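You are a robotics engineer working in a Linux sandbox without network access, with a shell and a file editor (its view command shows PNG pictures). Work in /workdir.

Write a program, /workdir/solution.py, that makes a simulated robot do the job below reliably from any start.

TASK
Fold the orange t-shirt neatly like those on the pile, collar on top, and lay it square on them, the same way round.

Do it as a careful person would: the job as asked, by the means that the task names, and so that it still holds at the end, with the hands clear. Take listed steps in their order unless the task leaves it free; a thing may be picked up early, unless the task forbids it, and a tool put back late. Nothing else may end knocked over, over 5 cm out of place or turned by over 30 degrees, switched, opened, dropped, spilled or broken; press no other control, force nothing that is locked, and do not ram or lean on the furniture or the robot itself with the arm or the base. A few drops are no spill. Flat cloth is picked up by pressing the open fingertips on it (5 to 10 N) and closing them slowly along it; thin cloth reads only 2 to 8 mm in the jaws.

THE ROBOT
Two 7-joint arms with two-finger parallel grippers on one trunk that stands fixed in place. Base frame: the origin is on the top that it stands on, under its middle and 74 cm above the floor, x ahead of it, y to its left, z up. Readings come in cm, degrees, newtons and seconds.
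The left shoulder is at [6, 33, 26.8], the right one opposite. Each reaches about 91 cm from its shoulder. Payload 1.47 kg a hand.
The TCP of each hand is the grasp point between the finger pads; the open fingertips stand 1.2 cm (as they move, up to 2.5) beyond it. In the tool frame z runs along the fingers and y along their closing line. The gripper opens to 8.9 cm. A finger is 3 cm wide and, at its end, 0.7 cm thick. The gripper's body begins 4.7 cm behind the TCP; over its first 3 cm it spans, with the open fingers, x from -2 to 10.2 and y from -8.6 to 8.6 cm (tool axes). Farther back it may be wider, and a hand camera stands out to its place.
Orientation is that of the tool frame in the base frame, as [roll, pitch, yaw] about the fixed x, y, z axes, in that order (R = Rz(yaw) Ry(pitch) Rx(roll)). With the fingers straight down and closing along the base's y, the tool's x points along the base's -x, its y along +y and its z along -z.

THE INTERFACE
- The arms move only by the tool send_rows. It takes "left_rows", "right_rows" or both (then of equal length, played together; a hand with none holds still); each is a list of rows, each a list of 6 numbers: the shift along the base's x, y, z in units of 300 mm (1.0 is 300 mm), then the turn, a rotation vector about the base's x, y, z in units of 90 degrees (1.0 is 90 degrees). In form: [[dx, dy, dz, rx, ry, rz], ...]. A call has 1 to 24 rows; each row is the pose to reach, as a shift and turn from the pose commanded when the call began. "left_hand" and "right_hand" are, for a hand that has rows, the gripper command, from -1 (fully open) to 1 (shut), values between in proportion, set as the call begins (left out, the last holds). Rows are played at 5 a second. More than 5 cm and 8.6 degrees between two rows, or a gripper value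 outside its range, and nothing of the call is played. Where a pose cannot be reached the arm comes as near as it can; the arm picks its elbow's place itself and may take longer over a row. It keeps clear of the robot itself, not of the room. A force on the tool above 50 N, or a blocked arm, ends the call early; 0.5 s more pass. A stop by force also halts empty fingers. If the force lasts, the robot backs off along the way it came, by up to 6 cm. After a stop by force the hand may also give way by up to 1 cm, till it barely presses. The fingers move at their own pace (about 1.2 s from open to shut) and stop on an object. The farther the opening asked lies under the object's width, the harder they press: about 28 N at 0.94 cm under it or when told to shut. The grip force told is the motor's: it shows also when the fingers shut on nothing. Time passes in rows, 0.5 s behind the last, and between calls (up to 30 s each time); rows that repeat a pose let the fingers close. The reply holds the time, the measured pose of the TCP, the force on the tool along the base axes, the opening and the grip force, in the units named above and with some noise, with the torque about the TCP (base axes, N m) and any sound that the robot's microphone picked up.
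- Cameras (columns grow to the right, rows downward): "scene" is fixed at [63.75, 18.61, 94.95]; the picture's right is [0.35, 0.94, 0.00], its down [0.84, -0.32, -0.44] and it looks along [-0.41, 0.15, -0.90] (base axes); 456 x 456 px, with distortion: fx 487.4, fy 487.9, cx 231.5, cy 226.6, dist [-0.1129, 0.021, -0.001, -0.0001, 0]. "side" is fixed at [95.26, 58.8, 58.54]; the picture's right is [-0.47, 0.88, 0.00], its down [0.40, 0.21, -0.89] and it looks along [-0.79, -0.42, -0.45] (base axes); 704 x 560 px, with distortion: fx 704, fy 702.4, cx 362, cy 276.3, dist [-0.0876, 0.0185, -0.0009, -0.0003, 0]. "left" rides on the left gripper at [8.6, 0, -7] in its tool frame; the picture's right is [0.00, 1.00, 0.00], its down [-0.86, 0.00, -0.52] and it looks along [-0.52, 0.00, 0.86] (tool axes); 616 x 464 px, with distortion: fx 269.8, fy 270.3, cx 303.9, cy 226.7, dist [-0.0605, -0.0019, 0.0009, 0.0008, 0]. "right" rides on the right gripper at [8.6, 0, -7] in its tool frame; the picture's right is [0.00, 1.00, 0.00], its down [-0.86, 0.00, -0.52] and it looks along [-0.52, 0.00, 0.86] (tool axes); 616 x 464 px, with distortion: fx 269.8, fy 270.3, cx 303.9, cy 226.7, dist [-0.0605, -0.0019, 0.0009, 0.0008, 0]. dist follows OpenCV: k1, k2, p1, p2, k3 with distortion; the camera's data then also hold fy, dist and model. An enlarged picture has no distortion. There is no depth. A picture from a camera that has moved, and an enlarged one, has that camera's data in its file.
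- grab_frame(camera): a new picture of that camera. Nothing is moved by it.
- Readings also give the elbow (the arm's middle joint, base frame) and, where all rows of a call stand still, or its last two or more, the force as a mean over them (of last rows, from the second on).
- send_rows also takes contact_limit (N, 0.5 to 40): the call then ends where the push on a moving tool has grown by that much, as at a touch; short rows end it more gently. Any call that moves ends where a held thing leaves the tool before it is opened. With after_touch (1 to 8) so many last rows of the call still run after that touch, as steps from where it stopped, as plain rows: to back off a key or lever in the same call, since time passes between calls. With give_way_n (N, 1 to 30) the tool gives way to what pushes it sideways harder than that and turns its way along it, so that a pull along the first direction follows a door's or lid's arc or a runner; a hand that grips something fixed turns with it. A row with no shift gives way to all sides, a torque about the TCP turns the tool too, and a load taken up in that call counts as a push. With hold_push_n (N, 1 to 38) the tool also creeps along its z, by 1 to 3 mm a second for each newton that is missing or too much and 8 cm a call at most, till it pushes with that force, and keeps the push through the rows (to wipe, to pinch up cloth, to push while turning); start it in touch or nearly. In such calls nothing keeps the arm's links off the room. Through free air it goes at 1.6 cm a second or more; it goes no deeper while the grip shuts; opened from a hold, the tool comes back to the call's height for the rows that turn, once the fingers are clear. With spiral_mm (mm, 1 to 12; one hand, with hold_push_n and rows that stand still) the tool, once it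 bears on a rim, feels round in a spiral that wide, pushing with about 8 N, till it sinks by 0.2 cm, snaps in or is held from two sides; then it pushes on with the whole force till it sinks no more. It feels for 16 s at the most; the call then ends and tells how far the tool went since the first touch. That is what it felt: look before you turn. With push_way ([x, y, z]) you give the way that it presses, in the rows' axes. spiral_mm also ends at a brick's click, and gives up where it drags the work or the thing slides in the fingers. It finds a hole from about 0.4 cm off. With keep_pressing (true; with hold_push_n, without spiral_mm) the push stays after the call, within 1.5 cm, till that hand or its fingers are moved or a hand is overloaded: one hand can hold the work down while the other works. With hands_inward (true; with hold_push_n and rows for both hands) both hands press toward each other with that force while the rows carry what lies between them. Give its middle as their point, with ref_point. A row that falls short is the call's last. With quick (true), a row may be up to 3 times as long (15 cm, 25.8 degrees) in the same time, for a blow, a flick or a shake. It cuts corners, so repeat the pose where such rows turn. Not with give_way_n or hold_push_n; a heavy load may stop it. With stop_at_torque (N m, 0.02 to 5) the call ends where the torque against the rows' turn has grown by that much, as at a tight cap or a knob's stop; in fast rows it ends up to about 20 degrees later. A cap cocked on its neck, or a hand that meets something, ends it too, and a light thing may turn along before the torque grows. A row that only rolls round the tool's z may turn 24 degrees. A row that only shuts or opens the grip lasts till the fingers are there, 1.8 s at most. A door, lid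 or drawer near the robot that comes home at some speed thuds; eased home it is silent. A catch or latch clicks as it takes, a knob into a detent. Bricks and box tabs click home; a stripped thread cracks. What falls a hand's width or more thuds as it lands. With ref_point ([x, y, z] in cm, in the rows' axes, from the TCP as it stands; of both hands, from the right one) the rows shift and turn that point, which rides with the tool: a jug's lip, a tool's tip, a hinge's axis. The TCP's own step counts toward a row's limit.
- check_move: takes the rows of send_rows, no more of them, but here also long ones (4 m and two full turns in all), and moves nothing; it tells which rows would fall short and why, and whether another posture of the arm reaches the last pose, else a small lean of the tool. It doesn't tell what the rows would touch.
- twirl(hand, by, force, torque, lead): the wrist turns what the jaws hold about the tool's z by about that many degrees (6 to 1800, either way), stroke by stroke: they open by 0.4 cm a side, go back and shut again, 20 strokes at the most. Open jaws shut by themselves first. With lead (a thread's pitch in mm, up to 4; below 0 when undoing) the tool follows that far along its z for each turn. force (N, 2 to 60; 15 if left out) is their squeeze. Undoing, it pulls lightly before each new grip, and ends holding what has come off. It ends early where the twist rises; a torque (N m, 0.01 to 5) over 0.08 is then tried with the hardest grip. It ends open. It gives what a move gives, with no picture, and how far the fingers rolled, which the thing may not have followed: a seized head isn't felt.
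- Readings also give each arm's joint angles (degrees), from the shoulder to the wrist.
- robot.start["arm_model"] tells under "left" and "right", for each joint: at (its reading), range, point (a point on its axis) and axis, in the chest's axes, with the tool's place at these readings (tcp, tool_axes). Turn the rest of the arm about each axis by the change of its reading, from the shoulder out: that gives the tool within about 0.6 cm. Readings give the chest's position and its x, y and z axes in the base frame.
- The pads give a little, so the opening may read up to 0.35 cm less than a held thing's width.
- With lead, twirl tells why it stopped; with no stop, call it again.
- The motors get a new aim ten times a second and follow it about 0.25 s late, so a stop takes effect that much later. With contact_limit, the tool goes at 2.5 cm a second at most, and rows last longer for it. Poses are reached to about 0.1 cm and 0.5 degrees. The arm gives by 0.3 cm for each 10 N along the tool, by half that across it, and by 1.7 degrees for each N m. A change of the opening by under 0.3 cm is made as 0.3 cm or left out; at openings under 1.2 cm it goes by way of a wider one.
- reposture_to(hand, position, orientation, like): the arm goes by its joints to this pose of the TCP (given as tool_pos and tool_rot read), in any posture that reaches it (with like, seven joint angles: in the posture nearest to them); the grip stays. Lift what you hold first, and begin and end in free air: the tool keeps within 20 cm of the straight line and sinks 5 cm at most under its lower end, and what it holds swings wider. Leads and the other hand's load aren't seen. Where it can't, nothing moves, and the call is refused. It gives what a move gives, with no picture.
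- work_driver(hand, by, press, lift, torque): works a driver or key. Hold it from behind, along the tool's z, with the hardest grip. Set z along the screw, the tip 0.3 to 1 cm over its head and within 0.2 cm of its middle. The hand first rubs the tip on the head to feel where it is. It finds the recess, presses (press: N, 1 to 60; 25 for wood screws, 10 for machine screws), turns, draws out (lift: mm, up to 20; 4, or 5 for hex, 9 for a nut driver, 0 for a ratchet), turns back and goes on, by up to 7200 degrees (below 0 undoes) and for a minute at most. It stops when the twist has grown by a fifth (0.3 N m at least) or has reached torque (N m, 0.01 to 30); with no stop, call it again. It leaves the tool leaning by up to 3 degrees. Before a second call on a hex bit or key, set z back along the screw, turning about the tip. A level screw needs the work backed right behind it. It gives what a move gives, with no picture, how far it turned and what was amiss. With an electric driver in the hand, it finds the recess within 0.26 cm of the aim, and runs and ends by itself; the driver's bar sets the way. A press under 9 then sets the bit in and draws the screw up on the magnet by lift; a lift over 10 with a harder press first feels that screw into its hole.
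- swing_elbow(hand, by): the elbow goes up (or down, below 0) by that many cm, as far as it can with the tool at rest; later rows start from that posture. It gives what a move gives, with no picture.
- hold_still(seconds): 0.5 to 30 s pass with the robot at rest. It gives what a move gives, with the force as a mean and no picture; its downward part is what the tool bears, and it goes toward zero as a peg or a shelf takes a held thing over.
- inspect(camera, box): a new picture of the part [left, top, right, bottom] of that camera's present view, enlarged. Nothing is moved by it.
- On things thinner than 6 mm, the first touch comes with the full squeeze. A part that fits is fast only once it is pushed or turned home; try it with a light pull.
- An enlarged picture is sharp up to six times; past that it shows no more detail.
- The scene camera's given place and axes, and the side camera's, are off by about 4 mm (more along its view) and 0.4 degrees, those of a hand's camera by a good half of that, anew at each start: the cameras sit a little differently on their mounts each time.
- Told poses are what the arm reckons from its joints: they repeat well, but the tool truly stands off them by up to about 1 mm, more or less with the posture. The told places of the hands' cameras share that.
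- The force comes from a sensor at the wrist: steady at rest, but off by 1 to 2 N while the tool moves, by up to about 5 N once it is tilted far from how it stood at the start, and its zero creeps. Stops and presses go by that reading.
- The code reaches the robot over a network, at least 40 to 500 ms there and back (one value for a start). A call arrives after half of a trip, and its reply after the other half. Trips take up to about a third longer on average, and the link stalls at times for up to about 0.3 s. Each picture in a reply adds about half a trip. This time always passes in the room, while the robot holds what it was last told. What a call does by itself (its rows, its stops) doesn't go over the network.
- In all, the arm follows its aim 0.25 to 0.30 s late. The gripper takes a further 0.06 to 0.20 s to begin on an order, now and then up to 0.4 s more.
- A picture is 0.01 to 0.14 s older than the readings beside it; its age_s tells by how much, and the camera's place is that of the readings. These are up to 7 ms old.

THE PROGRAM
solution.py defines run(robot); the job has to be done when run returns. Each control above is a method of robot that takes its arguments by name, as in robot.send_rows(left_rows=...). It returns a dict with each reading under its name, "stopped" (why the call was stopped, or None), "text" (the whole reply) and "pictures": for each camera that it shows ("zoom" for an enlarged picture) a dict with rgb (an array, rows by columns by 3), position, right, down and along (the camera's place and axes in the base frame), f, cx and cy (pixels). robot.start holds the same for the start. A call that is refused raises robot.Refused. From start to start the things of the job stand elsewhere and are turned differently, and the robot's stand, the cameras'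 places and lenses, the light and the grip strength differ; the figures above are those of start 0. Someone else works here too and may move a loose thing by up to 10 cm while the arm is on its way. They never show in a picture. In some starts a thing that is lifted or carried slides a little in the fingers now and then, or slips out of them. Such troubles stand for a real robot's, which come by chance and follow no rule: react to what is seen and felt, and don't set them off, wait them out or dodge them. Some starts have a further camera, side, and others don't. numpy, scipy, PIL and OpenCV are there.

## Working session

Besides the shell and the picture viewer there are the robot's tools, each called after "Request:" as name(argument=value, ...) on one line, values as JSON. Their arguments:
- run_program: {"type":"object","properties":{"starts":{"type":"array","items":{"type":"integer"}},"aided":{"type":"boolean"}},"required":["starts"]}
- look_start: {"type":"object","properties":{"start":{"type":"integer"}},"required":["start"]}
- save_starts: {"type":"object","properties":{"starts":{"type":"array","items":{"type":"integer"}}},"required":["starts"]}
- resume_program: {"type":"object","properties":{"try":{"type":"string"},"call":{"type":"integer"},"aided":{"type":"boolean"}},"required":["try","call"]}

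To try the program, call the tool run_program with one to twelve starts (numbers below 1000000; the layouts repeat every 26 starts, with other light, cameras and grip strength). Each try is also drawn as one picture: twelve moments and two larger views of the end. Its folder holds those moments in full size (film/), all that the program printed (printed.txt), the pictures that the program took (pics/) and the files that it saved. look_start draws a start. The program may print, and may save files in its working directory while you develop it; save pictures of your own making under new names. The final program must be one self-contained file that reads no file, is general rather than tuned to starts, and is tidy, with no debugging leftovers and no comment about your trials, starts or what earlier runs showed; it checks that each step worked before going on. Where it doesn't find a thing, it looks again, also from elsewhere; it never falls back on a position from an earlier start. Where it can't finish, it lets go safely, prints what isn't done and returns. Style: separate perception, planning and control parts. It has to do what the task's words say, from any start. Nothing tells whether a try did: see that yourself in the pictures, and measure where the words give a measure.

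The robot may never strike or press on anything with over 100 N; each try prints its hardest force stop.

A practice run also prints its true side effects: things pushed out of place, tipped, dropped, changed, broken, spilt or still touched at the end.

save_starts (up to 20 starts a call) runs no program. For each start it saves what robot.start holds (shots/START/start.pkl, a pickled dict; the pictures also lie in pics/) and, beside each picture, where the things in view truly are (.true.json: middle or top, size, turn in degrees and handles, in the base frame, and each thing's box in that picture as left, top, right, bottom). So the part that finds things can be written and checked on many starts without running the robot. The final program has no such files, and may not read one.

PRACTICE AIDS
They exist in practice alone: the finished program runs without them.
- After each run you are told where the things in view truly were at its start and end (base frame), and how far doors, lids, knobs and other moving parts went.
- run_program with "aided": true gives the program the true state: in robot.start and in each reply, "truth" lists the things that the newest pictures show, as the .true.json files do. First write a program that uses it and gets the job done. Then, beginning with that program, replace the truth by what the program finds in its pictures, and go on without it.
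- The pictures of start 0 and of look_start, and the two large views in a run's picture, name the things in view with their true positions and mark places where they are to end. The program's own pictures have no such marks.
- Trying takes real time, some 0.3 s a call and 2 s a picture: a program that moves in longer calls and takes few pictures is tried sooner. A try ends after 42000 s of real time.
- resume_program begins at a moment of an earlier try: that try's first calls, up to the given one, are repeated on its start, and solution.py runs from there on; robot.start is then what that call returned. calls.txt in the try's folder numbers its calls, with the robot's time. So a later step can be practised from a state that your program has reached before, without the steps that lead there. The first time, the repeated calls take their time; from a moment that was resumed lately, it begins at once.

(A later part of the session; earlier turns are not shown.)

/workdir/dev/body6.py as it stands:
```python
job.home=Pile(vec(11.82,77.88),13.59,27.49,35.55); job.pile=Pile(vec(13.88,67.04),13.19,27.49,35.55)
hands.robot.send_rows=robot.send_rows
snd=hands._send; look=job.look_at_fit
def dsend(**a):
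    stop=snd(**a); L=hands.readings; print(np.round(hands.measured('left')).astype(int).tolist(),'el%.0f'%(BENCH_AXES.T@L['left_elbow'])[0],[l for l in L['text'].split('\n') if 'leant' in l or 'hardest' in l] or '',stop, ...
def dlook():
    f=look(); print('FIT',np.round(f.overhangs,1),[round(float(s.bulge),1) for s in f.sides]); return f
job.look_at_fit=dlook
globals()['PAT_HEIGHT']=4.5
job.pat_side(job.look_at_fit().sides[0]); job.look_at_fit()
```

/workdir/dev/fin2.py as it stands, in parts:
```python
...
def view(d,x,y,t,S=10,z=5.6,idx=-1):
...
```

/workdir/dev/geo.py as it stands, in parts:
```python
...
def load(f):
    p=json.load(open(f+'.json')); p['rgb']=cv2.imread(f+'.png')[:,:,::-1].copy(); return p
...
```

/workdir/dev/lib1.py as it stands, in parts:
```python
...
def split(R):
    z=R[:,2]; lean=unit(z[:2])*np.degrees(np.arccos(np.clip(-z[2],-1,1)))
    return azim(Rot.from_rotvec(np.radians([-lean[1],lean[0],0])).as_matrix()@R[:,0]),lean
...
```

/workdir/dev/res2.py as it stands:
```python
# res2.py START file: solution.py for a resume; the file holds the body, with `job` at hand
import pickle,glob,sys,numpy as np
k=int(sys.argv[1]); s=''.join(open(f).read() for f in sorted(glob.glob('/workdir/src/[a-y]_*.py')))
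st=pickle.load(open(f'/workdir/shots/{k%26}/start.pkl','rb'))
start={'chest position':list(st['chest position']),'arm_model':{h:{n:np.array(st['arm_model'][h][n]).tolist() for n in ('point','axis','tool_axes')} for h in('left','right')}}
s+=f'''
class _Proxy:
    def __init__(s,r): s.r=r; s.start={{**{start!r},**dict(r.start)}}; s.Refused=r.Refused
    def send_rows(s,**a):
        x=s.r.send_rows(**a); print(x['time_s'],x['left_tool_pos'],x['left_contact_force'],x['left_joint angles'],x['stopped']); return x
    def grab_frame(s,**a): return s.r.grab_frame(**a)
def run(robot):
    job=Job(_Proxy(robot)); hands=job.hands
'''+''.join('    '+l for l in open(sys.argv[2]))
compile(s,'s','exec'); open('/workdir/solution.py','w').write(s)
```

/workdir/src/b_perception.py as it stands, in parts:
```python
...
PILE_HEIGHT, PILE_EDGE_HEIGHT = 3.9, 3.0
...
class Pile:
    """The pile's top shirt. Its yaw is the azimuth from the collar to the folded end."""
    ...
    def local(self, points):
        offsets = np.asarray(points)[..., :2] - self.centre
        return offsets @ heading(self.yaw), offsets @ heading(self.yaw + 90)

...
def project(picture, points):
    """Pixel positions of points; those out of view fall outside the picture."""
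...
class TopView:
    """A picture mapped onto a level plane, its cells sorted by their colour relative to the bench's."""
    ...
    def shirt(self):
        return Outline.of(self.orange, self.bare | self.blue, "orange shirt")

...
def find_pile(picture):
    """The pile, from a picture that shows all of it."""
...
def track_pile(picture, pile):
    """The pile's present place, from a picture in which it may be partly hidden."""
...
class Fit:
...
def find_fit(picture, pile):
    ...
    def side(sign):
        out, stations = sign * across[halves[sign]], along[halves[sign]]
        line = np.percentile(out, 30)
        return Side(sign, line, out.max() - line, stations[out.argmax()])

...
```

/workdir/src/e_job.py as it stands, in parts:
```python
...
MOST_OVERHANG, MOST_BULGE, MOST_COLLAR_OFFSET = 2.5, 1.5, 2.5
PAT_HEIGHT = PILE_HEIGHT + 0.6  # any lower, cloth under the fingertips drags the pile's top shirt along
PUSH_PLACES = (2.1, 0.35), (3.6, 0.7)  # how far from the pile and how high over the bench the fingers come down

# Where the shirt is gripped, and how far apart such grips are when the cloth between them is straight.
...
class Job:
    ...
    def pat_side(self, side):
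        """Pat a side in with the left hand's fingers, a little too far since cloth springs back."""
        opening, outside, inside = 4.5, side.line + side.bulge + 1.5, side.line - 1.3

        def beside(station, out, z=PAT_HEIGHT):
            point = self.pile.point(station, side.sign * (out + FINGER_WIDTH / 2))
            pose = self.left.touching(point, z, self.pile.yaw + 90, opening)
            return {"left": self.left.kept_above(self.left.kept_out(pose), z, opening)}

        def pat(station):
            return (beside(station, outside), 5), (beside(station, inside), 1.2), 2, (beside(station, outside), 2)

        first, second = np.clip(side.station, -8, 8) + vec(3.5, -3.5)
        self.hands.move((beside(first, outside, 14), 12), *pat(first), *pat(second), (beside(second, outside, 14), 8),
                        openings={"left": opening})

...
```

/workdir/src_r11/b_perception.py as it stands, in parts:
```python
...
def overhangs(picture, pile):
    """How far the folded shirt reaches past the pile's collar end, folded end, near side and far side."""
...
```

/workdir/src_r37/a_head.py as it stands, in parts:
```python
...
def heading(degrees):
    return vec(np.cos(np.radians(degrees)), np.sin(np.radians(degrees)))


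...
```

```bash
cd /workdir && cat src/c_planning.py; cat dev/fin2.py; cat dev/build.py
```

```text
# ------------------------------------------------------------------------------------------------ planning
#
# A hand's pose is [u, v, z, yaw, lean toward u, lean toward v]. The place is that of the TCP and the yaw the
# azimuth of the tool's x, both with the fingers down. The lean then tips the fingers that way by so many degrees,
# about the pinched cloth.

DOWN = vec(0, 0, -1)
CAMERA_OFFSET = vec(8.6, 0, -7)
HAND_LENGTH, WRIST_OFFSET, WRIST_REACH, MOST_LEAN = 24.7, 7.6, 62.0, 66.0
LEAST_RADIUS = (2, 16), (28, 37)  # heights of the TCP, and how far the flange keeps from the arm's base at them
FINGER_WIDTH, PINCH_DEPTH = 3.0, 1.0
TIGHTEST_ARC = 25.0
PINCH_ZONE = vec((9, 47), (24, 50))  # the far corners of the patch where the hem and the cross fold are pinched


def fingertip_reach(opening):
    """How far the fingertips stand beyond the TCP."""
    return 2.54 - 5.5 * (1 - np.sqrt(1 - ((opening - 1.7) / 11) ** 2))


def tilt(lean):
    return Rotation.from_rotvec([lean[1], -lean[0], 0], degrees=True).as_matrix()


def orientation(yaw, lean):
    x = at(heading(yaw), 0)
    return tilt(lean) @ np.stack([x, np.cross(DOWN, x), DOWN], 1)


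@dataclass(frozen=True)
class Arm:
    """What one arm can reach, and the poses that suit it."""
    shoulder: np.ndarray

    def bearing(self, point):
        return azimuth(point[:2] - self.shoulder[:2])

    def pose(self, point, z, yaw, lean=(0, 0)):
        """A pose whose yaw is counted within half a turn of the arm's bearing, as its last joint needs."""
        bearing = self.bearing(point)
        return np.r_[point[:2], z, bearing + wrap(yaw - bearing), lean]

    def pose_of(self, position, axes):
        """The pose that gives the tool this position and these axes."""
        lean = unit(axes[:2, 2]) * np.degrees(np.arccos(np.clip(-axes[2, 2], -1, 1)))
        upright = tilt(-lean) @ axes[:, 0]
        place = position + PINCH_DEPTH * (axes[:, 2] - DOWN)
        return self.pose(place, place[2], azimuth(upright), lean)

    def grip_yaw(self, grip):
        """Of the two yaws that raise this ridge, the one with the camera away from the arm."""
        bearing = self.bearing(grip.point)
        return bearing + (grip.ridge - bearing + 90) % 180 - 90

    def view(self, point, z, yaw, lean=17):
        """The pose that holds the camera at height z over the point, looking nearly straight down."""
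        axes = orientation(yaw, lean * heading(yaw))
        return self.pose_of(at(point, z) - axes @ CAMERA_OFFSET, axes)

    def touching(self, point, z, yaw, opening, lean=0):
        """The pose in which the open fingertips, leaning toward the camera's side, stand at height z."""
        axes = orientation(yaw, lean * heading(yaw))
        tips = at(point, z + FINGER_WIDTH / 2 * abs(axes[2, 0]))
        return self.pose_of(tips - fingertip_reach(opening) * axes[:, 2], axes)

    def kept_above(self, pose, z, opening):
        """The pose, raised where leaning for reach would dip a corner of the open fingertips under height z."""
        position, axes = self.frame(pose)
        corner = vec(FINGER_WIDTH, opening, 0) / 2 * -np.sign(axes[2]) + vec(0, 0, fingertip_reach(opening))
        return shifted(pose, z=max(0.0, z - position[2] - axes[2] @ corner))

    def kept_out(self, pose):
        """The pose, leaning toward the arm's base where the wrist would else come near it.

        A raised wrist near the base folds the elbow back toward the wall behind the bench.
        """
        outward = heading(self.bearing(pose))
        lack = np.interp(pose[2], *LEAST_RADIUS) - np.linalg.norm(pose[:2] - self.shoulder[:2])
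        excess = pose[4:] @ outward + np.degrees(np.arcsin(np.clip(lack / HAND_LENGTH, -1, 0.7)))
        return np.r_[pose[:4], pose[4:] - max(0.0, excess) * outward]

    def needed_lean(self, pose):
        """The least further lean away from the shoulder that brings the pose within reach."""
        outward = heading(self.bearing(pose))

        def reaches(degrees):
            fingers = orientation(pose[3], pose[4:] + degrees * outward)[:, 2]
            flange = pose[:3] + PINCH_DEPTH * DOWN - (HAND_LENGTH + PINCH_DEPTH) * fingers - self.shoulder
            axial = flange @ fingers
            return np.hypot(axial, np.linalg.norm(flange - axial * fingers) - WRIST_OFFSET) <= WRIST_REACH

        low, high = 0.0, 0.0 if reaches(0) else max(0.0, MOST_LEAN - pose[4:] @ outward)
        while high - low > 0.3:
            middle = (low + high) / 2
            low, high = (low, middle) if reaches(middle) else (middle, high)
        return high * outward

    def tipped(self, pose, lean):
        """The pose with a further lean, turned about the pinched cloth."""
        axes = tilt(lean) @ self.frame(pose)[1]
        return self.pose_of(pose[:3] - PINCH_DEPTH * (axes[:, 2] - DOWN), axes)

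    def frame(self, pose):
        """The tool's position and axes for a pose."""
        axes = orientation(pose[3], pose[4:] + self.needed_lean(pose))
        return pose[:3] - PINCH_DEPTH * (axes[:, 2] - DOWN), axes


def shifted(pose, u=0.0, v=0.0, z=0.0):
    return pose + vec(u, v, z, 0, 0, 0)


def pushed(pile, distance, turn):
    """The pile after a push of that distance across it, along an arc that turns it by `turn`."""
    chord = distance * np.sinc(turn / 360) * heading(pile.yaw + 90 + turn / 2)
    return replace(pile, centre=pile.centre + chord, yaw=pile.yaw + turn)


def well_placed(pile, right_arm, slack=0.0):
    """Whether the pile is clear of the pinches, yet the right hand gets along it without leaning far."""
    ends = (-pile.length / 2, pile.length + PILE_HEIGHT + 1, 50), (pile.length / 2 - 2, PILE_HEIGHT + 4.5, 34)
    reached = all(np.linalg.norm(right_arm.needed_lean(right_arm.pose(pile.point(along, -pile.width / 4), z, 90)))
                  <= limit + 3 * slack for along, z, limit in ends)
    return reached and pile.local(PINCH_ZONE)[1].max() < slack - pile.width / 2


def plan_fetch(pile, right_arm):
    """The smallest push, as distance and turn, after which the pile is well placed."""
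    pushes = [(distance, turn) for distance in range(-25, 17) for turn in range(-15, 31, 3)
              if abs(np.radians(turn)) * TIGHTEST_ARC <= abs(distance)]
    for distance, turn in sorted(pushes, key=lambda push: abs(push[0]) + 0.08 * abs(push[1])):
        if well_placed(pushed(pile, distance, turn), right_arm):
            return distance, turn
    raise Trouble("the pile lies out of reach")


def plan_return(pile, home):
    """The push that takes the pile back toward where it was; the pile turns a third farther than the fingers."""
    turn = 0.75 * wrap(home.yaw - pile.yaw)
    distance = (home.centre - pile.centre) @ heading(pile.yaw + 90 + turn / 2)
    limit = np.degrees(abs(distance) / TIGHTEST_ARC)
    return distance, float(np.clip(turn, -limit, limit))


# ortho view of the last left picture in the pile's true end frame: fin2.py round start:x,y,turn ...
import sys; sys.path.insert(0,'dev')
from pt import *
def view(d,x,y,t,S=10,z=5.6,idx=-1):
    f=sorted(glob.glob(f'{d}/pics/*_left.png'))[idx]; p=geo.load(f[:-4])
    P=Pile((BENCH_AXES.T@vec(x,y,0))[:2],t-45,27.3,35.2)
    a,c=np.meshgrid(np.arange(-25,25,1/S),np.arange(-21,21,1/S),indexing='ij')
    pts=P.centre+a[...,None]*heading(P.yaw)+c[...,None]*heading(P.yaw+90)
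    col,row=project(p,np.concatenate([pts,np.full(a.shape+(1,),z)],-1)); im=cv2.remap(p['rgb'],col,row,cv2.INTER_CUBIC)
    im=np.clip(im.astype(float)*215/np.percentile(im[...,0],97),0,255).astype(np.uint8)[:,:,::-1].copy()
    for g,cl in((0,(255,80,0)),(2.5,(0,0,255))): cv2.rectangle(im,(int((21-13.65-g)*S),int((25-17.6-g)*S)),(int((21+13.65+g)*S),int((25+17.6+g)*S)),cl,1)
    print(d,'overhangs collar,fold,near,far',tr(lambda:r(find_overhangs(p,P))))
    cv2.putText(im,d[5:],(4,14),0,.5,(0,0,0),1); return im
I=[]
for a in sys.argv[2:]:
    k,v=a.split(':'); I.append(view(f'runs/{sys.argv[1]}_start{k}',*map(float,v.split(','))))
n=4 if len(I) in(4,7,8,11,12) else 5 if len(I) in (5,10) else 3
while len(I)%n: I.append(I[0]*0)
cv2.imwrite('out/a.png',np.vstack([np.hstack(I[i:i+n]) for i in range(0,len(I),n)]))
import pickle,glob,sys,os
s=''.join(open(f).read() for f in sorted(glob.glob('/workdir/src/[a-y]_*.py')))
if sys.argv[1:]!=['final']:
    V=eval(open('/workdir/dev/variants.py').read())
    KE={k:list(pickle.load(open(f'/workdir/shots/{k}/start.pkl','rb'))['left_tool_pos']) for k in V}
    s+=open('/workdir/src/z_dev.py').read().replace('KEYS = {}',f'KEYS = {KE}').replace('VARIANTS = {}',f'VARIANTS = {V}')
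open('/workdir/solution.py','w').write(s); compile(s,'s','exec'); print(len(s.split('\n')),'lines')
```

Request:
resume_program(try="041_start111811", call=49)

```text
start 111811: the program ran to its end; ended at 134 s after 6 calls; force stops 0; side effects: ts pile was pushed out of place; picture: runs/042_start111811/film.png
truly, at the start (base frame, cm): orange t-shirt middle [36.0, 20.5, 2.8], its own corners (two of the hem, then the upper outer ends) [[45.8, 20.2, 0.1], [37.9, 28.7, 1.8], [50.6, 17.5, 0.1], [23.2, 11.7, 0.1]], the middle of its top edge [31.7, 35.9, 1.3], 18% lying open; folded t-shirt middle [62.8, 46.7, 2.9], turned 59.0 degrees; folded t-shirt middle [61.7, 47.7, 0.9], turned 56.0 degrees
truly, at the end (base frame, cm): orange t-shirt middle [58.5, 37.1, 5.5], its own corners (two of the hem, then the upper outer ends) [[44.7, 38.7, 4.4], [50.3, 49.9, 4.6], [52.4, 44.4, 4.9], [50.9, 45.2, 6.7]], the middle of its top edge [43.1, 46.1, 4.1], 26% lying open; folded t-shirt middle [57.3, 36.9, 2.9], turned 58.0 degrees; folded t-shirt middle [56.1, 37.9, 0.9], turned 56.0 degrees
FIT [-0.2  0.3  1.1  0.6] [2.2, 1.0]
FIT [-0.2  0.3  0.3  0.6] [1.3, 1.0]
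```

```bash
cd /workdir && python3 dev/sq2.py 041_start105302 4.5
```

```text
call 52
```

Request:
resume_program(try="041_start105302", call=52)

```text
start 105302: the program ran to its end; ended at 132 s after 6 calls; force stops 0; side effects: ts pile was pushed out of place; picture: runs/043_start105302/film.png
truly, at the start (base frame, cm): orange t-shirt middle [18.7, 0.2, 2.8], its own corners (two of the hem, then the upper outer ends) [[28.4, 1.4, 0.1], [19.4, 8.7, 1.8], [33.6, -0.5, 0.1], [7.4, -10.4, 0.1]], the middle of its top edge [12.1, 14.8, 1.3], 18% lying open; folded t-shirt middle [40.6, 32.0, 2.9], turned 42.0 degrees; folded t-shirt middle [40.3, 34.0, 0.9], turned 40.0 degrees
truly, at the end (base frame, cm): orange t-shirt middle [46.8, 38.5, 5.3], its own corners (two of the hem, then the upper outer ends) [[32.4, 38.7, 4.8], [37.4, 49.5, 4.9], [40.7, 44.9, 4.6], [35.6, 42.6, 5.2]], the middle of its top edge [31.3, 48.6, 4.1], 28% lying open; folded t-shirt middle [45.8, 39.3, 2.9], turned 60.0 degrees; folded t-shirt middle [44.6, 40.0, 0.9], turned 57.0 degrees
FIT [0.5 0.4 2.5 0.6] [2.2, 1.2]
FIT [0.5 0.4 1.6 0.6] [1.5, 1.1]
```

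```bash
cd /workdir && python3 dev/sq2.py 041_start109203 4.5
```

```text
call 51
```

Request:
resume_program(try="041_start109203", call=51)

```text
start 109203: the program ran to its end; ended at 119 s after 6 calls; force stops 0; side effects: ts pile was pushed out of place; picture: runs/044_start109203/film.png
truly, at the start (base frame, cm): orange t-shirt middle [36.3, 16.6, 2.8], its own corners (two of the hem, then the upper outer ends) [[45.6, 19.6, 0.1], [35.3, 25.0, 1.8], [51.0, 18.7, 0.1], [27.1, 4.0, 0.1]], the middle of its top edge [27.1, 29.7, 1.3], 18% lying open; folded t-shirt middle [60.8, 46.6, 2.9], turned 36.0 degrees; folded t-shirt middle [60.5, 48.4, 0.9], turned 34.0 degrees
truly, at the end (base frame, cm): orange t-shirt middle [55.4, 37.2, 5.3], its own corners (two of the hem, then the upper outer ends) [[40.3, 38.8, 4.7], [44.8, 49.7, 4.8], [47.9, 39.8, 4.6], [50.6, 45.4, 6.0]], the middle of its top edge [39.4, 45.4, 4.1], 27% lying open; folded t-shirt middle [54.7, 38.2, 2.9], turned 61.0 degrees; folded t-shirt middle [53.7, 39.3, 0.9], turned 58.0 degrees
FIT [-0.1  0.1  1.8 -0.1] [1.5, 0.9]
FIT [-0.3  0.1  0.9 -0.1] [0.6, 0.9]
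```

```bash
cd /workdir && python3 dev/sq2.py 037_start97515 4.5
```

```text
call 51
```

Request:
resume_program(try="037_start97515", call=51)

```text
start 97515: the program ran to its end; ended at 121 s after 6 calls; force stops 0; side effects: ts pile was pushed out of place; picture: runs/045_start97515/film.png
truly, at the start (base frame, cm): orange t-shirt middle [38.2, 16.3, 2.8], its own corners (two of the hem, then the upper outer ends) [[47.2, 12.5, 0.1], [43.1, 23.3, 1.8], [50.7, 8.2, 0.1], [23.0, 12.9, 0.1]], the middle of its top edge [39.9, 32.2, 1.3], 18% lying open; folded t-shirt middle [56.7, 47.7, 2.9], turned 43.0 degrees; folded t-shirt middle [56.3, 49.7, 0.9], turned 40.0 degrees
truly, at the end (base frame, cm): orange t-shirt middle [52.0, 39.1, 5.2], its own corners (two of the hem, then the upper outer ends) [[38.6, 40.3, 5.0], [43.3, 50.7, 4.6], [45.4, 45.3, 4.5], [41.9, 45.6, 5.4]], the middle of its top edge [35.3, 47.2, 4.1], 29% lying open; folded t-shirt middle [51.5, 39.7, 2.9], turned 62.0 degrees; folded t-shirt middle [50.6, 40.9, 0.9], turned 59.0 degrees
FIT [0.6 0.4 3.2 0.7] [2.8, 1.0]
FIT [0.6 0.4 1.6 0.7] [1.4, 1.0]
```

```bash
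cd /workdir && python3 - <<'E'
s=open('src/e_job.py').read()
s=s.replace("PAT_HEIGHT = PILE_HEIGHT + 0.6  # any lower, cloth under the fingertips drags the pile's top shirt along\n","PAT_HEIGHT = PILE_HEIGHT + 0.6  # any lower, cloth under the fingertips drags the pile's top shirt along\nPAT_OVERSHOOT = 2.1\n")
s=s.replace("side.line + side.bulge + 1.5, side.line - 1.3","side.line + side.bulge + 1.5, side.line - PAT_OVERSHOOT")
open('src/e_job.py','w').write(s)
E
grep -n PAT_ src/e_job.py; python3 dev/sq2.py 037_start97515 4.5
```

```text
5:PAT_HEIGHT = PILE_HEIGHT + 0.6  # any lower, cloth under the fingertips drags the pile's top shirt along
6:PAT_OVERSHOOT = 2.1
140:        opening, outside, inside = 4.5, side.line + side.bulge + 1.5, side.line - PAT_OVERSHOOT
142:        def beside(station, out, z=PAT_HEIGHT):
call 51
```

Request:
resume_program(try="037_start97515", call=51)

```text
start 97515: the program ran to its end; ended at 122 s after 6 calls; force stops 0; side effects: ts pile was pushed out of place; picture: runs/046_start97515/film.png
truly, at the start (base frame, cm): orange t-shirt middle [38.2, 16.3, 2.8], its own corners (two of the hem, then the upper outer ends) [[47.2, 12.5, 0.1], [43.1, 23.3, 1.8], [50.7, 8.2, 0.1], [23.0, 12.9, 0.1]], the middle of its top edge [39.9, 32.2, 1.3], 18% lying open; folded t-shirt middle [56.7, 47.7, 2.9], turned 43.0 degrees; folded t-shirt middle [56.3, 49.7, 0.9], turned 40.0 degrees
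truly, at the end (base frame, cm): orange t-shirt middle [52.0, 39.2, 5.3], its own corners (two of the hem, then the upper outer ends) [[38.7, 40.4, 5.0], [43.3, 50.7, 4.6], [45.4, 45.3, 4.5], [42.0, 45.6, 5.4]], the middle of its top edge [35.3, 47.2, 4.1], 28% lying open; folded t-shirt middle [51.5, 39.7, 2.9], turned 62.0 degrees; folded t-shirt middle [50.6, 40.9, 0.9], turned 59.0 degrees
FIT [0.6 0.4 3.2 0.7] [2.8, 1.0]
FIT [0.7 0.4 1.  0.7] [1.0, 1.0]
```

```bash
cd /workdir && python3 dev/sq2.py 041_start109203 4.5
```

```text
call 51
```

Request:
resume_program(try="041_start109203", call=51)

```text
start 109203: the program ran to its end; ended at 119 s after 6 calls; force stops 0; side effects: ts pile was pushed out of place; picture: runs/047_start109203/film.png
truly, at the start (base frame, cm): orange t-shirt middle [36.3, 16.6, 2.8], its own corners (two of the hem, then the upper outer ends) [[45.6, 19.6, 0.1], [35.3, 25.0, 1.8], [51.0, 18.7, 0.1], [27.1, 4.0, 0.1]], the middle of its top edge [27.1, 29.7, 1.3], 18% lying open; folded t-shirt middle [60.8, 46.6, 2.9], turned 36.0 degrees; folded t-shirt middle [60.5, 48.4, 0.9], turned 34.0 degrees
truly, at the end (base frame, cm): orange t-shirt middle [55.4, 37.3, 5.3], its own corners (two of the hem, then the upper outer ends) [[40.3, 38.8, 4.6], [44.8, 49.7, 4.8], [48.0, 39.8, 4.6], [50.6, 45.4, 6.0]], the middle of its top edge [39.4, 45.4, 4.1], 27% lying open; folded t-shirt middle [54.7, 38.2, 2.9], turned 61.0 degrees; folded t-shirt middle [53.7, 39.3, 0.9], turned 58.0 degrees
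FIT [-0.1  0.1  1.7 -0.1] [1.5, 0.9]
FIT [-0.3  0.1  0.8 -0.1] [0.7, 0.9]
```

```bash
cd /workdir && python3 dev/sq2.py 041_start105302 4.5
```

```text
call 52
```

Request:
resume_program(try="041_start105302", call=52)

```text
start 105302: the program ran to its end; ended at 132 s after 6 calls; force stops 0; side effects: ts pile was pushed out of place; picture: runs/048_start105302/film.png
truly, at the start (base frame, cm): orange t-shirt middle [18.7, 0.2, 2.8], its own corners (two of the hem, then the upper outer ends) [[28.4, 1.4, 0.1], [19.4, 8.7, 1.8], [33.6, -0.5, 0.1], [7.4, -10.4, 0.1]], the middle of its top edge [12.1, 14.8, 1.3], 18% lying open; folded t-shirt middle [40.6, 32.0, 2.9], turned 42.0 degrees; folded t-shirt middle [40.3, 34.0, 0.9], turned 40.0 degrees
truly, at the end (base frame, cm): orange t-shirt middle [46.8, 38.6, 5.4], its own corners (two of the hem, then the upper outer ends) [[32.6, 39.2, 4.5], [37.4, 49.5, 4.9], [40.7, 44.9, 4.6], [35.7, 42.6, 5.2]], the middle of its top edge [31.3, 48.6, 4.1], 28% lying open; folded t-shirt middle [45.8, 39.3, 2.9], turned 60.0 degrees; folded t-shirt middle [44.6, 40.0, 0.9], turned 57.0 degrees
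FIT [0.5 0.5 2.5 0.6] [2.2, 1.2]
FIT [0.5 0.3 1.3 0.6] [1.3, 1.2]
```

```bash
cd /workdir && python3 dev/sq2.py 041_start111811 4.5
```

```text
call 49
```

Request:
resume_program(try="041_start111811", call=49)

```text
start 111811: the program ran to its end; ended at 134 s after 6 calls; force stops 0; side effects: ts pile was pushed out of place; picture: runs/049_start111811/film.png
truly, at the start (base frame, cm): orange t-shirt middle [36.0, 20.5, 2.8], its own corners (two of the hem, then the upper outer ends) [[45.8, 20.2, 0.1], [37.9, 28.7, 1.8], [50.6, 17.5, 0.1], [23.2, 11.7, 0.1]], the middle of its top edge [31.7, 35.9, 1.3], 18% lying open; folded t-shirt middle [62.8, 46.7, 2.9], turned 59.0 degrees; folded t-shirt middle [61.7, 47.7, 0.9], turned 56.0 degrees
truly, at the end (base frame, cm): orange t-shirt middle [58.5, 37.1, 5.5], its own corners (two of the hem, then the upper outer ends) [[44.6, 39.0, 4.6], [50.3, 49.9, 4.6], [52.4, 44.4, 4.9], [50.9, 45.2, 6.7]], the middle of its top edge [43.1, 46.2, 4.1], 26% lying open; folded t-shirt middle [57.3, 36.9, 2.9], turned 58.0 degrees; folded t-shirt middle [56.1, 37.9, 0.9], turned 56.0 degrees
FIT [-0.2  0.3  1.1  0.6] [2.1, 1.0]
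FIT [-0.2  0.3 -0.4  0.6] [0.9, 1.0]
```

```bash
cd /workdir && cat > dev/fin3.py <<'E'
# like fin2 with full run names: fin3.py RUN:x,y,turn ...
import sys; sys.path.insert(0,'dev')
src=open('dev/fin2.py').read().replace("sys.argv[2:]","sys.argv[1:]").replace("f'runs/{sys.argv[1]}_start{k}'","f'runs/{k}'")
exec(src)
E
python3 dev/fin3.py 046_start97515:51.5,39.7,62 047_start109203:54.7,38.2,61 048_start105302:45.8,39.3,60 049_start111811:57.3,36.9,58
```

```text
runs/046_start97515 overhangs collar,fold,near,far [0.6, 0.2, 0.6, 0.9]
runs/047_start109203 overhangs collar,fold,near,far [-0.1, -0.2, 0.8, -0.1]
runs/048_start105302 overhangs collar,fold,near,far [0.4, 0.5, 0.9, 1.1]
runs/049_start111811 overhangs collar,fold,near,far [0.4, 0.1, -0.8, 1.2]
```

View /workdir/out/a.png

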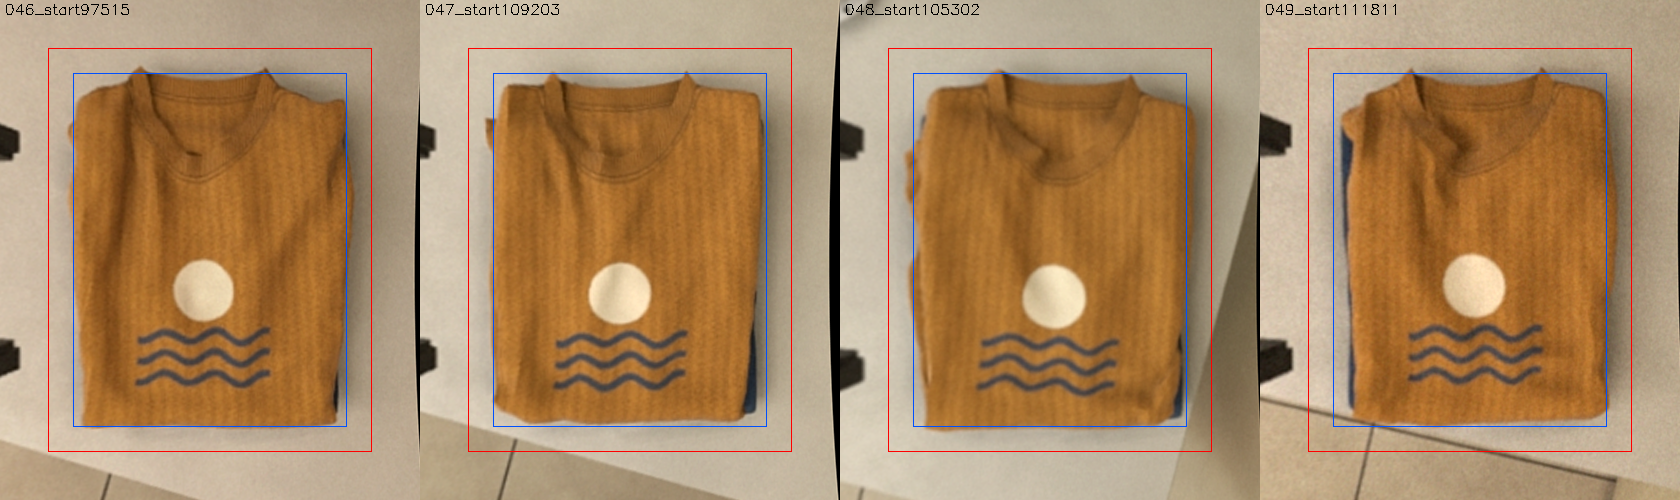

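```bash
cd /workdir && ls runs/049_start111811/pics runs/042_start111811/pics && cat > /tmp/ba.py <<'E'
import sys; sys.path.insert(0,'dev')
exec(open('dev/fin2.py').read().split("I=[]")[0])
I=[view('runs/049_start111811',57.3,36.9,58,idx=-2),view('runs/042_start111811',57.3,36.9,58),view('runs/049_start111811',57.3,36.9,58),view('runs/046_start97515',51.5,39.7,62,idx=-2)]
J=[view('runs/048_start105302',45.8,39.3,60,idx=-2),view('runs/043_start105302',45.8,39.3,60),view('runs/048_start105302',45.8,39.3,60),view('runs/045_start97515',51.5,39.7,62)]
cv2.imwrite('out/a.png',np.vstack([np.hstack(I),np.hstack(J)]))
E
python3 /tmp/ba.py
```

```text
runs/042_start111811/pics:
069_left.json
069_left.png
074_left.json
074_left.png

runs/049_start111811/pics:
070_left.json
070_left.png
075_left.json
075_left.png
runs/049_start111811 overhangs collar,fold,near,far [0.4, 0.1, 0.7, 1.2]
runs/042_start111811 overhangs collar,fold,near,far [0.4, 0.1, -0.1, 1.2]
runs/049_start111811 overhangs collar,fold,near,far [0.4, 0.1, -0.8, 1.2]
runs/046_start97515 overhangs collar,fold,near,far [0.5, 0.3, 2.8, 0.9]
runs/048_start105302 overhangs collar,fold,near,far [0.4, 0.7, 2.1, 1.1]
runs/043_start105302 overhangs collar,fold,near,far [0.4, 0.6, 1.2, 1.1]
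runs/048_start105302 overhangs collar,fold,near,far [0.4, 0.5, 0.9, 1.1]
runs/045_start97515 overhangs collar,fold,near,far [0.6, 0.3, 1.2, 1.0]
```

View /workdir/out/a.png

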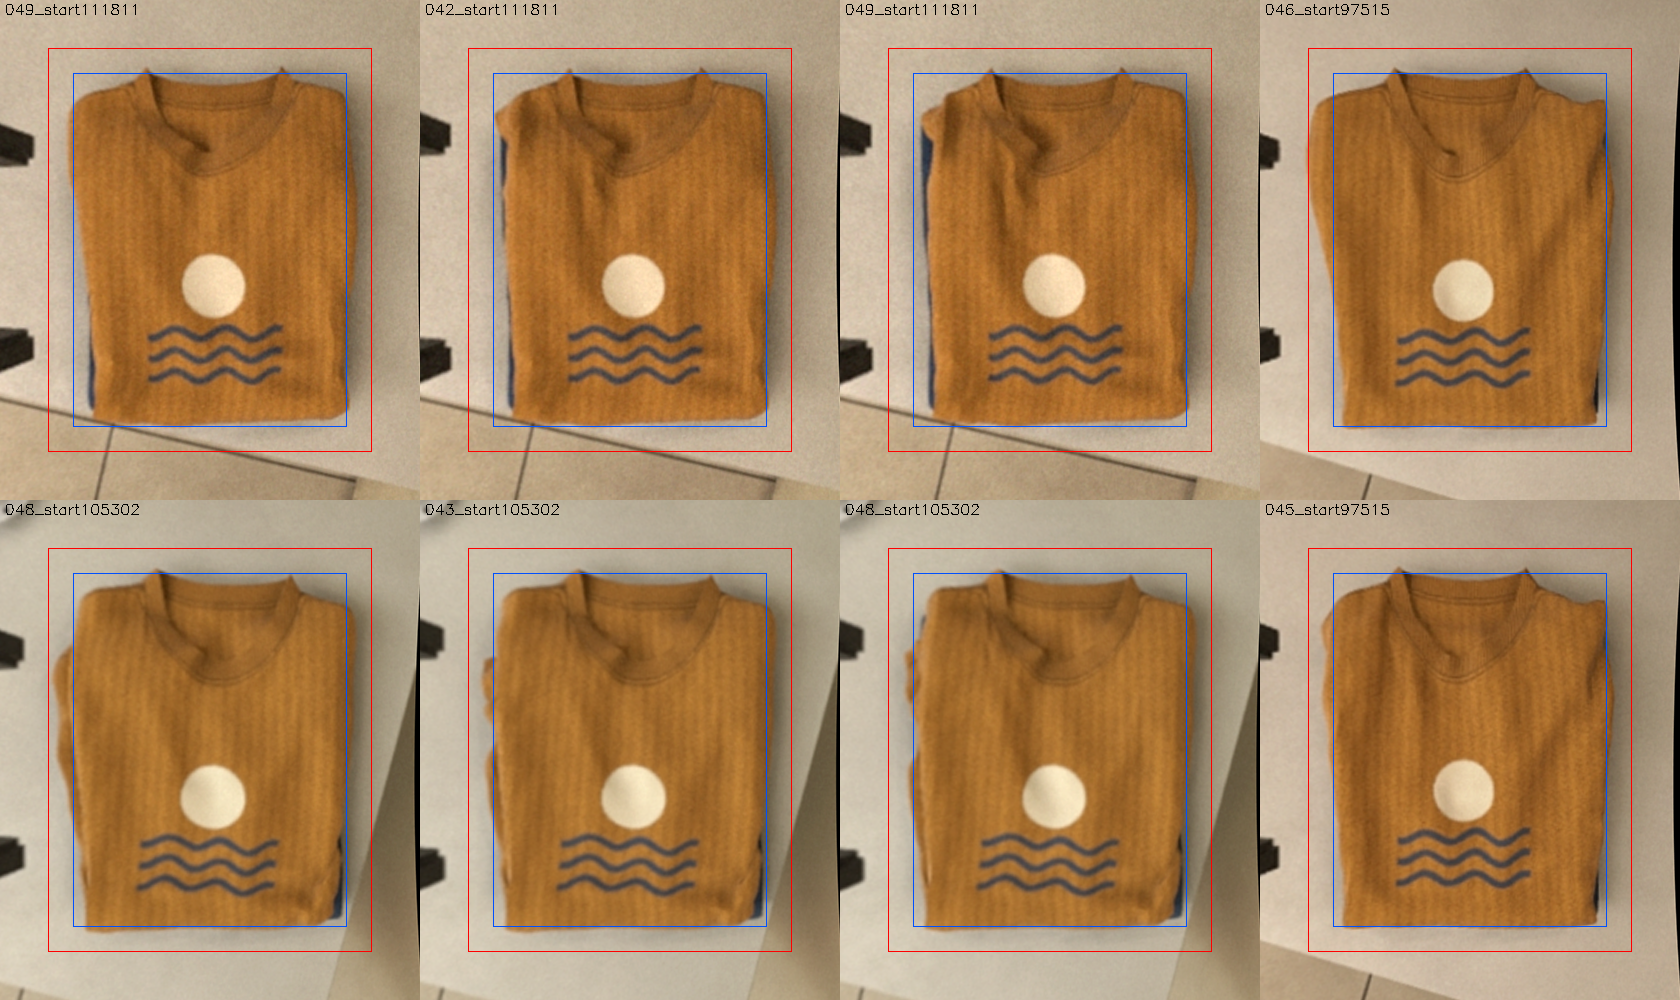

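```bash
cd /workdir && cat dev/pt.py; cat dev/wall.py | head -30; cat > dev/prof.py <<'E'
import sys,pickle; sys.path.insert(0,'dev')
exec(open('dev/wall.py').read().split("if __name__")[0])
import os
from multiprocessing import Pool
def one(d):
    try:
        fs=sorted(glob.glob(d+'/pics/*.png')); fs=[f for f in fs if '/000_' not in f]; i=max(n for n,f in enumerate(fs) if 'right' in f)
        P=find_pile(geo.load(fs[0][:-4]))
        for f in fs[2:i]:
            if 'left' in f and np.linalg.norm(np.array(geo.load(f[:-4])['position'])@B-[11,60,58])<1:
                try: P=track_pile(geo.load(f[:-4]),P)
                except Trouble: pass
        P=track_pile(geo.load(fs[i+1][:-4]),P)
        return d,fs[i+2],(P.centre,P.yaw,P.width,P.length)
    except Exception as e: return d,None,str(e)
if __name__=='__main__':
    ds=sorted(sum([glob.glob(f'runs/0{r}_start*') for r in (30,31,33,36,37,41)],[]))
    R=[x for x in Pool(4).map(one,ds) if x[1]]
    pickle.dump(R,open('out/fits.pk','wb')); print(len(R),len(ds))
E
time python3 dev/prof.py
```

```text
import sys,glob,json,re,time,numpy as np,cv2
sys.path.insert(0,'dev'); import geo
exec(open('src/a_head.py').read()+open('src/b_perception.py').read())
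find_overhangs=lambda p,P:find_fit(p,P).overhangs
r=lambda x:np.round(x,1).tolist()
def truth(k):
    T={}
    for f in glob.glob(f'shots/{k%26}/pics/*.true.json'):
        for t in json.load(open(f))['things']: T['o' if 'orange' in t['name'] else 'top' if t['centre'][2]>2 else 'low']=t
    return T
def pic(d,cam,i): return geo.load(sorted(glob.glob(f'{d}/pics/*_{cam}.png'))[i][:-4])
def tr(f,*a):
    try: return f(*a)
    except Trouble as e: return str(e)
if __name__=='__main__':
  for d in sorted(glob.glob('runs/00[47]_*')):
    k=int(d.split('start')[1]); T=truth(k); p=pic(d,'left',1); print(d); t0=time.time()
    P=tr(find_pile,p); t0=time.time()-t0
    if isinstance(P,str) or 'top' not in T: print('  pile',P)
    else:
        c=(BENCH_AXES.T@T['top']['centre'])[:2]; a=T['top']['yaw']-45; Q=Pile(c,a,28.6,37.2); print('  pile fold-mid err',r(Q.local(P.point(P.length/2,0))-vec(18.6,0)),'yaw',r(P.yaw-a),'size',r([P.width,P.length]),'t %.2f'%t0)
    A=(BENCH_AXES.T@T['o']['own_corners'][2])[:2]; C=(BENCH_AXES.T@T['o']['centre'])[:2]; rot=azimuth(A-C)-azimuth([13.6,-6.2]); pA=A+heading(rot)*-2.6+heading(rot+90)*-.9
    g=tr(find_loose_sleeve,p); print('  A',g if isinstance(g,str) else (r([(g[1].point-pA)@heading(rot),(g[1].point-pA)@heading(rot+90)]),r(g[1].ridge-rot),r(g[0]-C)))
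    if '007' in d:
        L=open(d+'/log.txt').read(); pr=re.findall(r'\] press.*\n +l \[([^\]]*)\].*\n +r \[([^\]]*)\]',L)
        g=tr(find_trailing_sleeve,pic(d,'right',2)); print('  B',g if isinstance(g,str) else (r(g.point),r(g.ridge)),pr[1][1])
        g=tr(find_hem,pic(d,'left',2),9.6); print('  H',g if isinstance(g,str) else (r(g.point),r(g.ridge)),pr[2][0])
        if k!=5:
            g=tr(find_shoulder,pic(d,'right',3),7.7); print('  S',g if isinstance(g,str) else (r(g.point),r(g.ridge)),pr[3][1])
            g=tr(find_strip,pic(d,'right',4)); print('  strip',g if isinstance(g,str) else (r(g.yaw),r(g.collar),r(g.length),[tr(lambda y:r(g.width(y)),y) for y in(8,20,36)]))
# replays recorded tries through a joint model; prints the left elbow's least clearance to the wall by step
import sys; sys.path.insert(0,'dev')
import pickle,numpy as np,kin,glob,geo,os,collections
from multiprocessing import Pool
from scipy.spatial.transform import Rotation as Rot
SRC=os.environ.get('SRC','src')
exec(''.join(open(f).read() for f in sorted(glob.glob(SRC+'/[a-y]_*.py'))))
import ikfit
B=BENCH_AXES; WALL=-45.6
def gap(e,a):
    s=np.sqrt(1-a[0]**2); return min(e[0]+7.5*a[0]-4.4*s,e[0]-6.5*a[0]-4.8*s)-WALL
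def who():
    f=sys._getframe(); n=[]
    while f:
        if isinstance(f.f_locals.get('self'),Job) and f.f_code.co_name not in('do','find','find_nearby','pinch') and f.f_code.co_name[0]!='<': n.append(f.f_code.co_name)
        f=f.f_back
    return '/'.join(n[::-1][:1]+n[:1]) if len(n)>1 else n[0]
class Mock:
    class Refused(Exception): pass
    def __init__(s,d,k):
        s.start=pickle.load(open(f'shots/{k}/start.pkl','rb')); s.L={n:v for n,v in s.start.items() if n.startswith(('left','right'))}
        s.files=[f for f in sorted(glob.glob(d+'/pics/*.png')) if '/000_' not in f]; s.i=0; s.out={}; s.cam={}; s.trace=[]
    def send_rows(s,**a):
        for h in HANDS:
            if h+'_hand' in a:
                w=(1-a[h+'_hand'])/2*8.9; s.L[h+'_grip_width']=w if w>.1 else .6
            if h+'_rows' not in a: continue
            row=np.array(a[h+'_rows'][-1]); R=Rot.from_rotvec(row[3:]*90,degrees=True)*Rot.from_euler('xyz',s.L[h+'_tool_rot'],degrees=True)
            p0=np.array(s.L[h+'_tool_pos']); s.L[h+'_tool_pos']=p0+30*row[:3]; s.L[h+'_tool_rot']=R.as_euler('xyz',degrees=True)
            if h=='left':
46 70
real	0m5.221s
user	0m8.278s
sys	0m1.459s
```

```bash
cd /workdir && cat > dev/prof2.py <<'E'
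import sys,pickle; sys.path.insert(0,'dev')
from pt import *
R=pickle.load(open('out/fits.pk','rb')); I=[]
for d,f,P in R:
    P=Pile(*P); p=geo.load(f[:-4])
    try: F=find_fit(p,P)
    except Trouble as e: print(d,e); continue
    o=TopView(p,PILE_HEIGHT+1.7).shirt(); a,c=P.local(o.points); txt=[]
    for s,ov in zip(F.sides,F.overhangs[2:]):
        m=(s.sign*c>0)&(np.abs(a)<P.length/2-3.5); out=s.sign*c[m]; k=np.polyfit(a[m],out,1); res=out-np.polyval(k,a[m])
        txt.append((round(ov,1),round(s.line-P.width/2,1),round(s.bulge,1),round(res.max()-np.percentile(res,30),1),round(k[0]*28,1)))
    txt=[tuple(map(float,t)) for t in txt]
    fl=any(t[2]>1.275 or t[0]>1.875 for t in txt)
    print(d[5:],txt,'*'*fl)
    if fl:
        S=7; A,C=np.meshgrid(np.arange(-22,22,1/S),np.arange(-19,19,1/S),indexing='ij'); pts=P.centre+A[...,None]*heading(P.yaw)+C[...,None]*heading(P.yaw+90)
        col,row=project(p,np.concatenate([pts,np.full(A.shape+(1,),5.6)],-1)); im=cv2.remap(p['rgb'],col,row,cv2.INTER_CUBIC)
        im=np.clip(im.astype(float)*215/np.percentile(im[...,0],97),0,255).astype(np.uint8)[:,:,::-1].copy()
        cv2.rectangle(im,(int((19-13.65)*S),int((22-17.6)*S)),(int((19+13.65)*S),int((22+17.6)*S)),(255,80,0),1)
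        cv2.putText(im,d[5:],(4,14),0,.5,(0,0,0),1); I.append(im)
n=7
while len(I)%n: I.append(I[0]*0)
cv2.imwrite('out/a.png',np.vstack([np.hstack(I[i:i+n]) for i in range(0,len(I),n)]))
E
python3 dev/prof2.py
```

```text
033_start36409 [(2.2, -0.0, 2.2, 0.9, -3.3), (0.1, -0.4, 0.6, 0.4, -0.7)] *
033_start37450 [(1.9, 0.0, 1.9, 0.3, -2.6), (1.0, -0.1, 1.1, 0.2, -1.8)] *
033_start38497 [(0.7, -0.1, 0.8, 0.5, -1.5), (-0.3, -1.0, 0.7, 0.3, -1.0)] 
033_start39543 [(1.6, -0.4, 2.0, 0.7, -2.6), (0.9, -0.4, 1.4, 1.4, -0.1)] *
033_start40560 [(1.0, -0.2, 1.2, 0.5, -1.8), (-0.1, -0.4, 0.3, 0.4, 0.2)] 
033_start41621 [(1.3, -0.4, 1.7, 0.4, -2.5), (0.9, 0.2, 0.7, 0.5, -1.6)] *
033_start43704 [(0.8, -0.6, 1.4, 0.7, -1.4), (-0.4, -1.0, 0.5, 0.7, 0.3)] *
033_start44740 [(2.3, 0.2, 2.1, 0.6, -3.3), (-0.0, -0.8, 0.8, 0.5, -0.9)] *
033_start45773 [(1.3, 0.6, 0.7, 0.5, -0.3), (0.4, -0.6, 1.0, 0.9, -1.6)] 
033_start46805 [(0.6, -0.3, 0.9, 0.8, -0.3), (0.9, -0.1, 1.0, 1.1, -0.7)] 
033_start47856 [(0.5, -0.8, 1.3, 0.3, -1.9), (0.3, -0.7, 1.1, 0.8, -1.2)] *
036_start70202 [(1.3, 0.0, 1.3, 0.3, -2.1), (-1.0, -1.5, 0.5, 0.5, 0.1)] *
036_start71512 [(0.7, -0.7, 1.4, 0.7, -1.3), (0.3, -0.5, 0.8, 0.4, -1.3)] *
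036_start72809 [(0.7, -0.6, 1.3, 0.3, -2.1), (0.3, -0.3, 0.6, 0.3, -1.1)] *
036_start74120 [(1.7, -0.2, 1.8, 0.4, -2.5), (0.1, -0.4, 0.6, 0.7, 0.5)] *
036_start75424 [(1.2, -0.3, 1.4, 0.4, -2.3), (1.0, 0.6, 0.4, 0.4, -0.9)] *
036_start76700 [(1.5, 0.1, 1.4, 0.4, -2.1), (0.6, -0.9, 1.5, 0.6, -2.5)] *
036_start78005 [(1.9, 0.7, 1.2, 0.6, -1.8), (0.1, -0.4, 0.5, 0.4, -0.3)] *
036_start79307 [(1.7, 0.6, 1.1, 0.5, -1.4), (0.9, -0.3, 1.2, 0.7, -1.5)] 
036_start80613 [(2.5, 0.6, 1.9, 0.5, -3.2), (-0.6, -0.9, 0.3, 0.5, 0.3)] *
036_start81916 [(1.8, -0.0, 1.8, 0.6, -2.6), (0.5, -0.6, 1.1, 0.5, -1.6)] *
036_start83221 [(1.2, -0.5, 1.7, 0.9, -1.9), (-0.5, -1.3, 0.8, 0.7, -0.9)] *
036_start84525 [(0.2, -1.1, 1.4, 0.7, -1.9), (0.8, -0.1, 0.8, 0.3, -1.4)] *
037_start75424 [(2.0, -0.1, 2.1, 0.7, -3.4), (-0.0, -0.7, 0.7, 0.6, 0.4)] *
037_start85813 [(1.9, 0.3, 1.7, 0.7, -1.9), (-0.9, -2.0, 1.1, 0.2, -1.7)] *
037_start87101 [(1.0, -0.5, 1.5, 0.9, -1.2), (1.8, 0.6, 1.2, 0.2, -1.9)] *
037_start88403 [(1.6, -0.6, 2.2, 0.4, -3.3), (0.5, -0.2, 0.7, 0.5, -0.5)] *
037_start89704 [(1.6, -0.2, 1.8, 0.4, -2.9), (0.1, -0.6, 0.8, 0.9, 0.1)] *
037_start91006 [(0.9, -0.2, 1.1, 0.7, -2.2), (-0.1, -0.5, 0.4, 0.5, 0.3)] 
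037_start92308 [(1.3, 0.0, 1.3, 0.4, -2.1), (0.0, -0.9, 0.9, 0.5, -0.9)] *
037_start93610 [(2.3, 0.1, 2.1, 0.9, -3.2), (0.7, -0.3, 1.0, 0.9, -0.3)] *
037_start94911 [(1.8, -0.2, 1.9, 1.0, -2.2), (1.3, 0.4, 0.9, 0.4, -1.8)] *
037_start96214 [(1.1, -0.5, 1.5, 0.4, -2.2), (0.4, -1.0, 1.4, 0.7, -1.4)] *
037_start97515 [(3.1, 0.3, 2.8, 0.8, -4.4), (0.7, -0.3, 1.0, 0.8, -1.0)] *
037_start98817 [(1.3, -0.5, 1.8, 0.5, -2.5), (-0.8, -1.3, 0.5, 0.9, 1.7)] *
041_start104017 [(0.8, -0.7, 1.6, 0.4, -2.6), (-0.2, -0.9, 0.7, 0.7, 0.2)] *
041_start105302 [(2.5, 0.3, 2.2, 1.7, -1.7), (0.6, -0.5, 1.1, 0.3, -1.8)] *
041_start106612 [(1.9, 0.2, 1.8, 0.4, -2.9), (0.1, -0.6, 0.7, 0.3, -1.2)] *
041_start107914 [(1.5, 0.0, 1.5, 0.3, -2.0), (0.6, -0.8, 1.4, 0.4, -2.2)] *
041_start109203 [(1.7, 0.2, 1.5, 0.8, -1.3), (-0.1, -1.0, 0.9, 0.3, -1.7)] *
041_start110524 [(1.1, -0.9, 1.9, 0.9, -2.4), (1.3, 0.2, 1.1, 0.5, -2.4)] *
041_start111811 [(1.1, -1.0, 2.1, 0.5, -3.0), (0.6, -0.4, 1.0, 0.8, -0.8)] *
041_start114417 [(1.4, -0.1, 1.5, 1.1, -1.5), (-1.2, -1.4, 0.2, 0.3, 0.3)] *
041_start115702 [(0.9, -0.3, 1.2, 0.5, -1.4), (0.2, -0.6, 0.8, 0.6, -0.5)] 
041_start117012 [(1.7, 0.5, 1.3, 0.9, -0.6), (0.4, -0.6, 1.0, 0.8, -0.9)] *
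041_start118323 [(0.8, -0.2, 1.0, 0.4, -1.2), (0.3, -0.4, 0.7, 0.5, -0.5)] 
```

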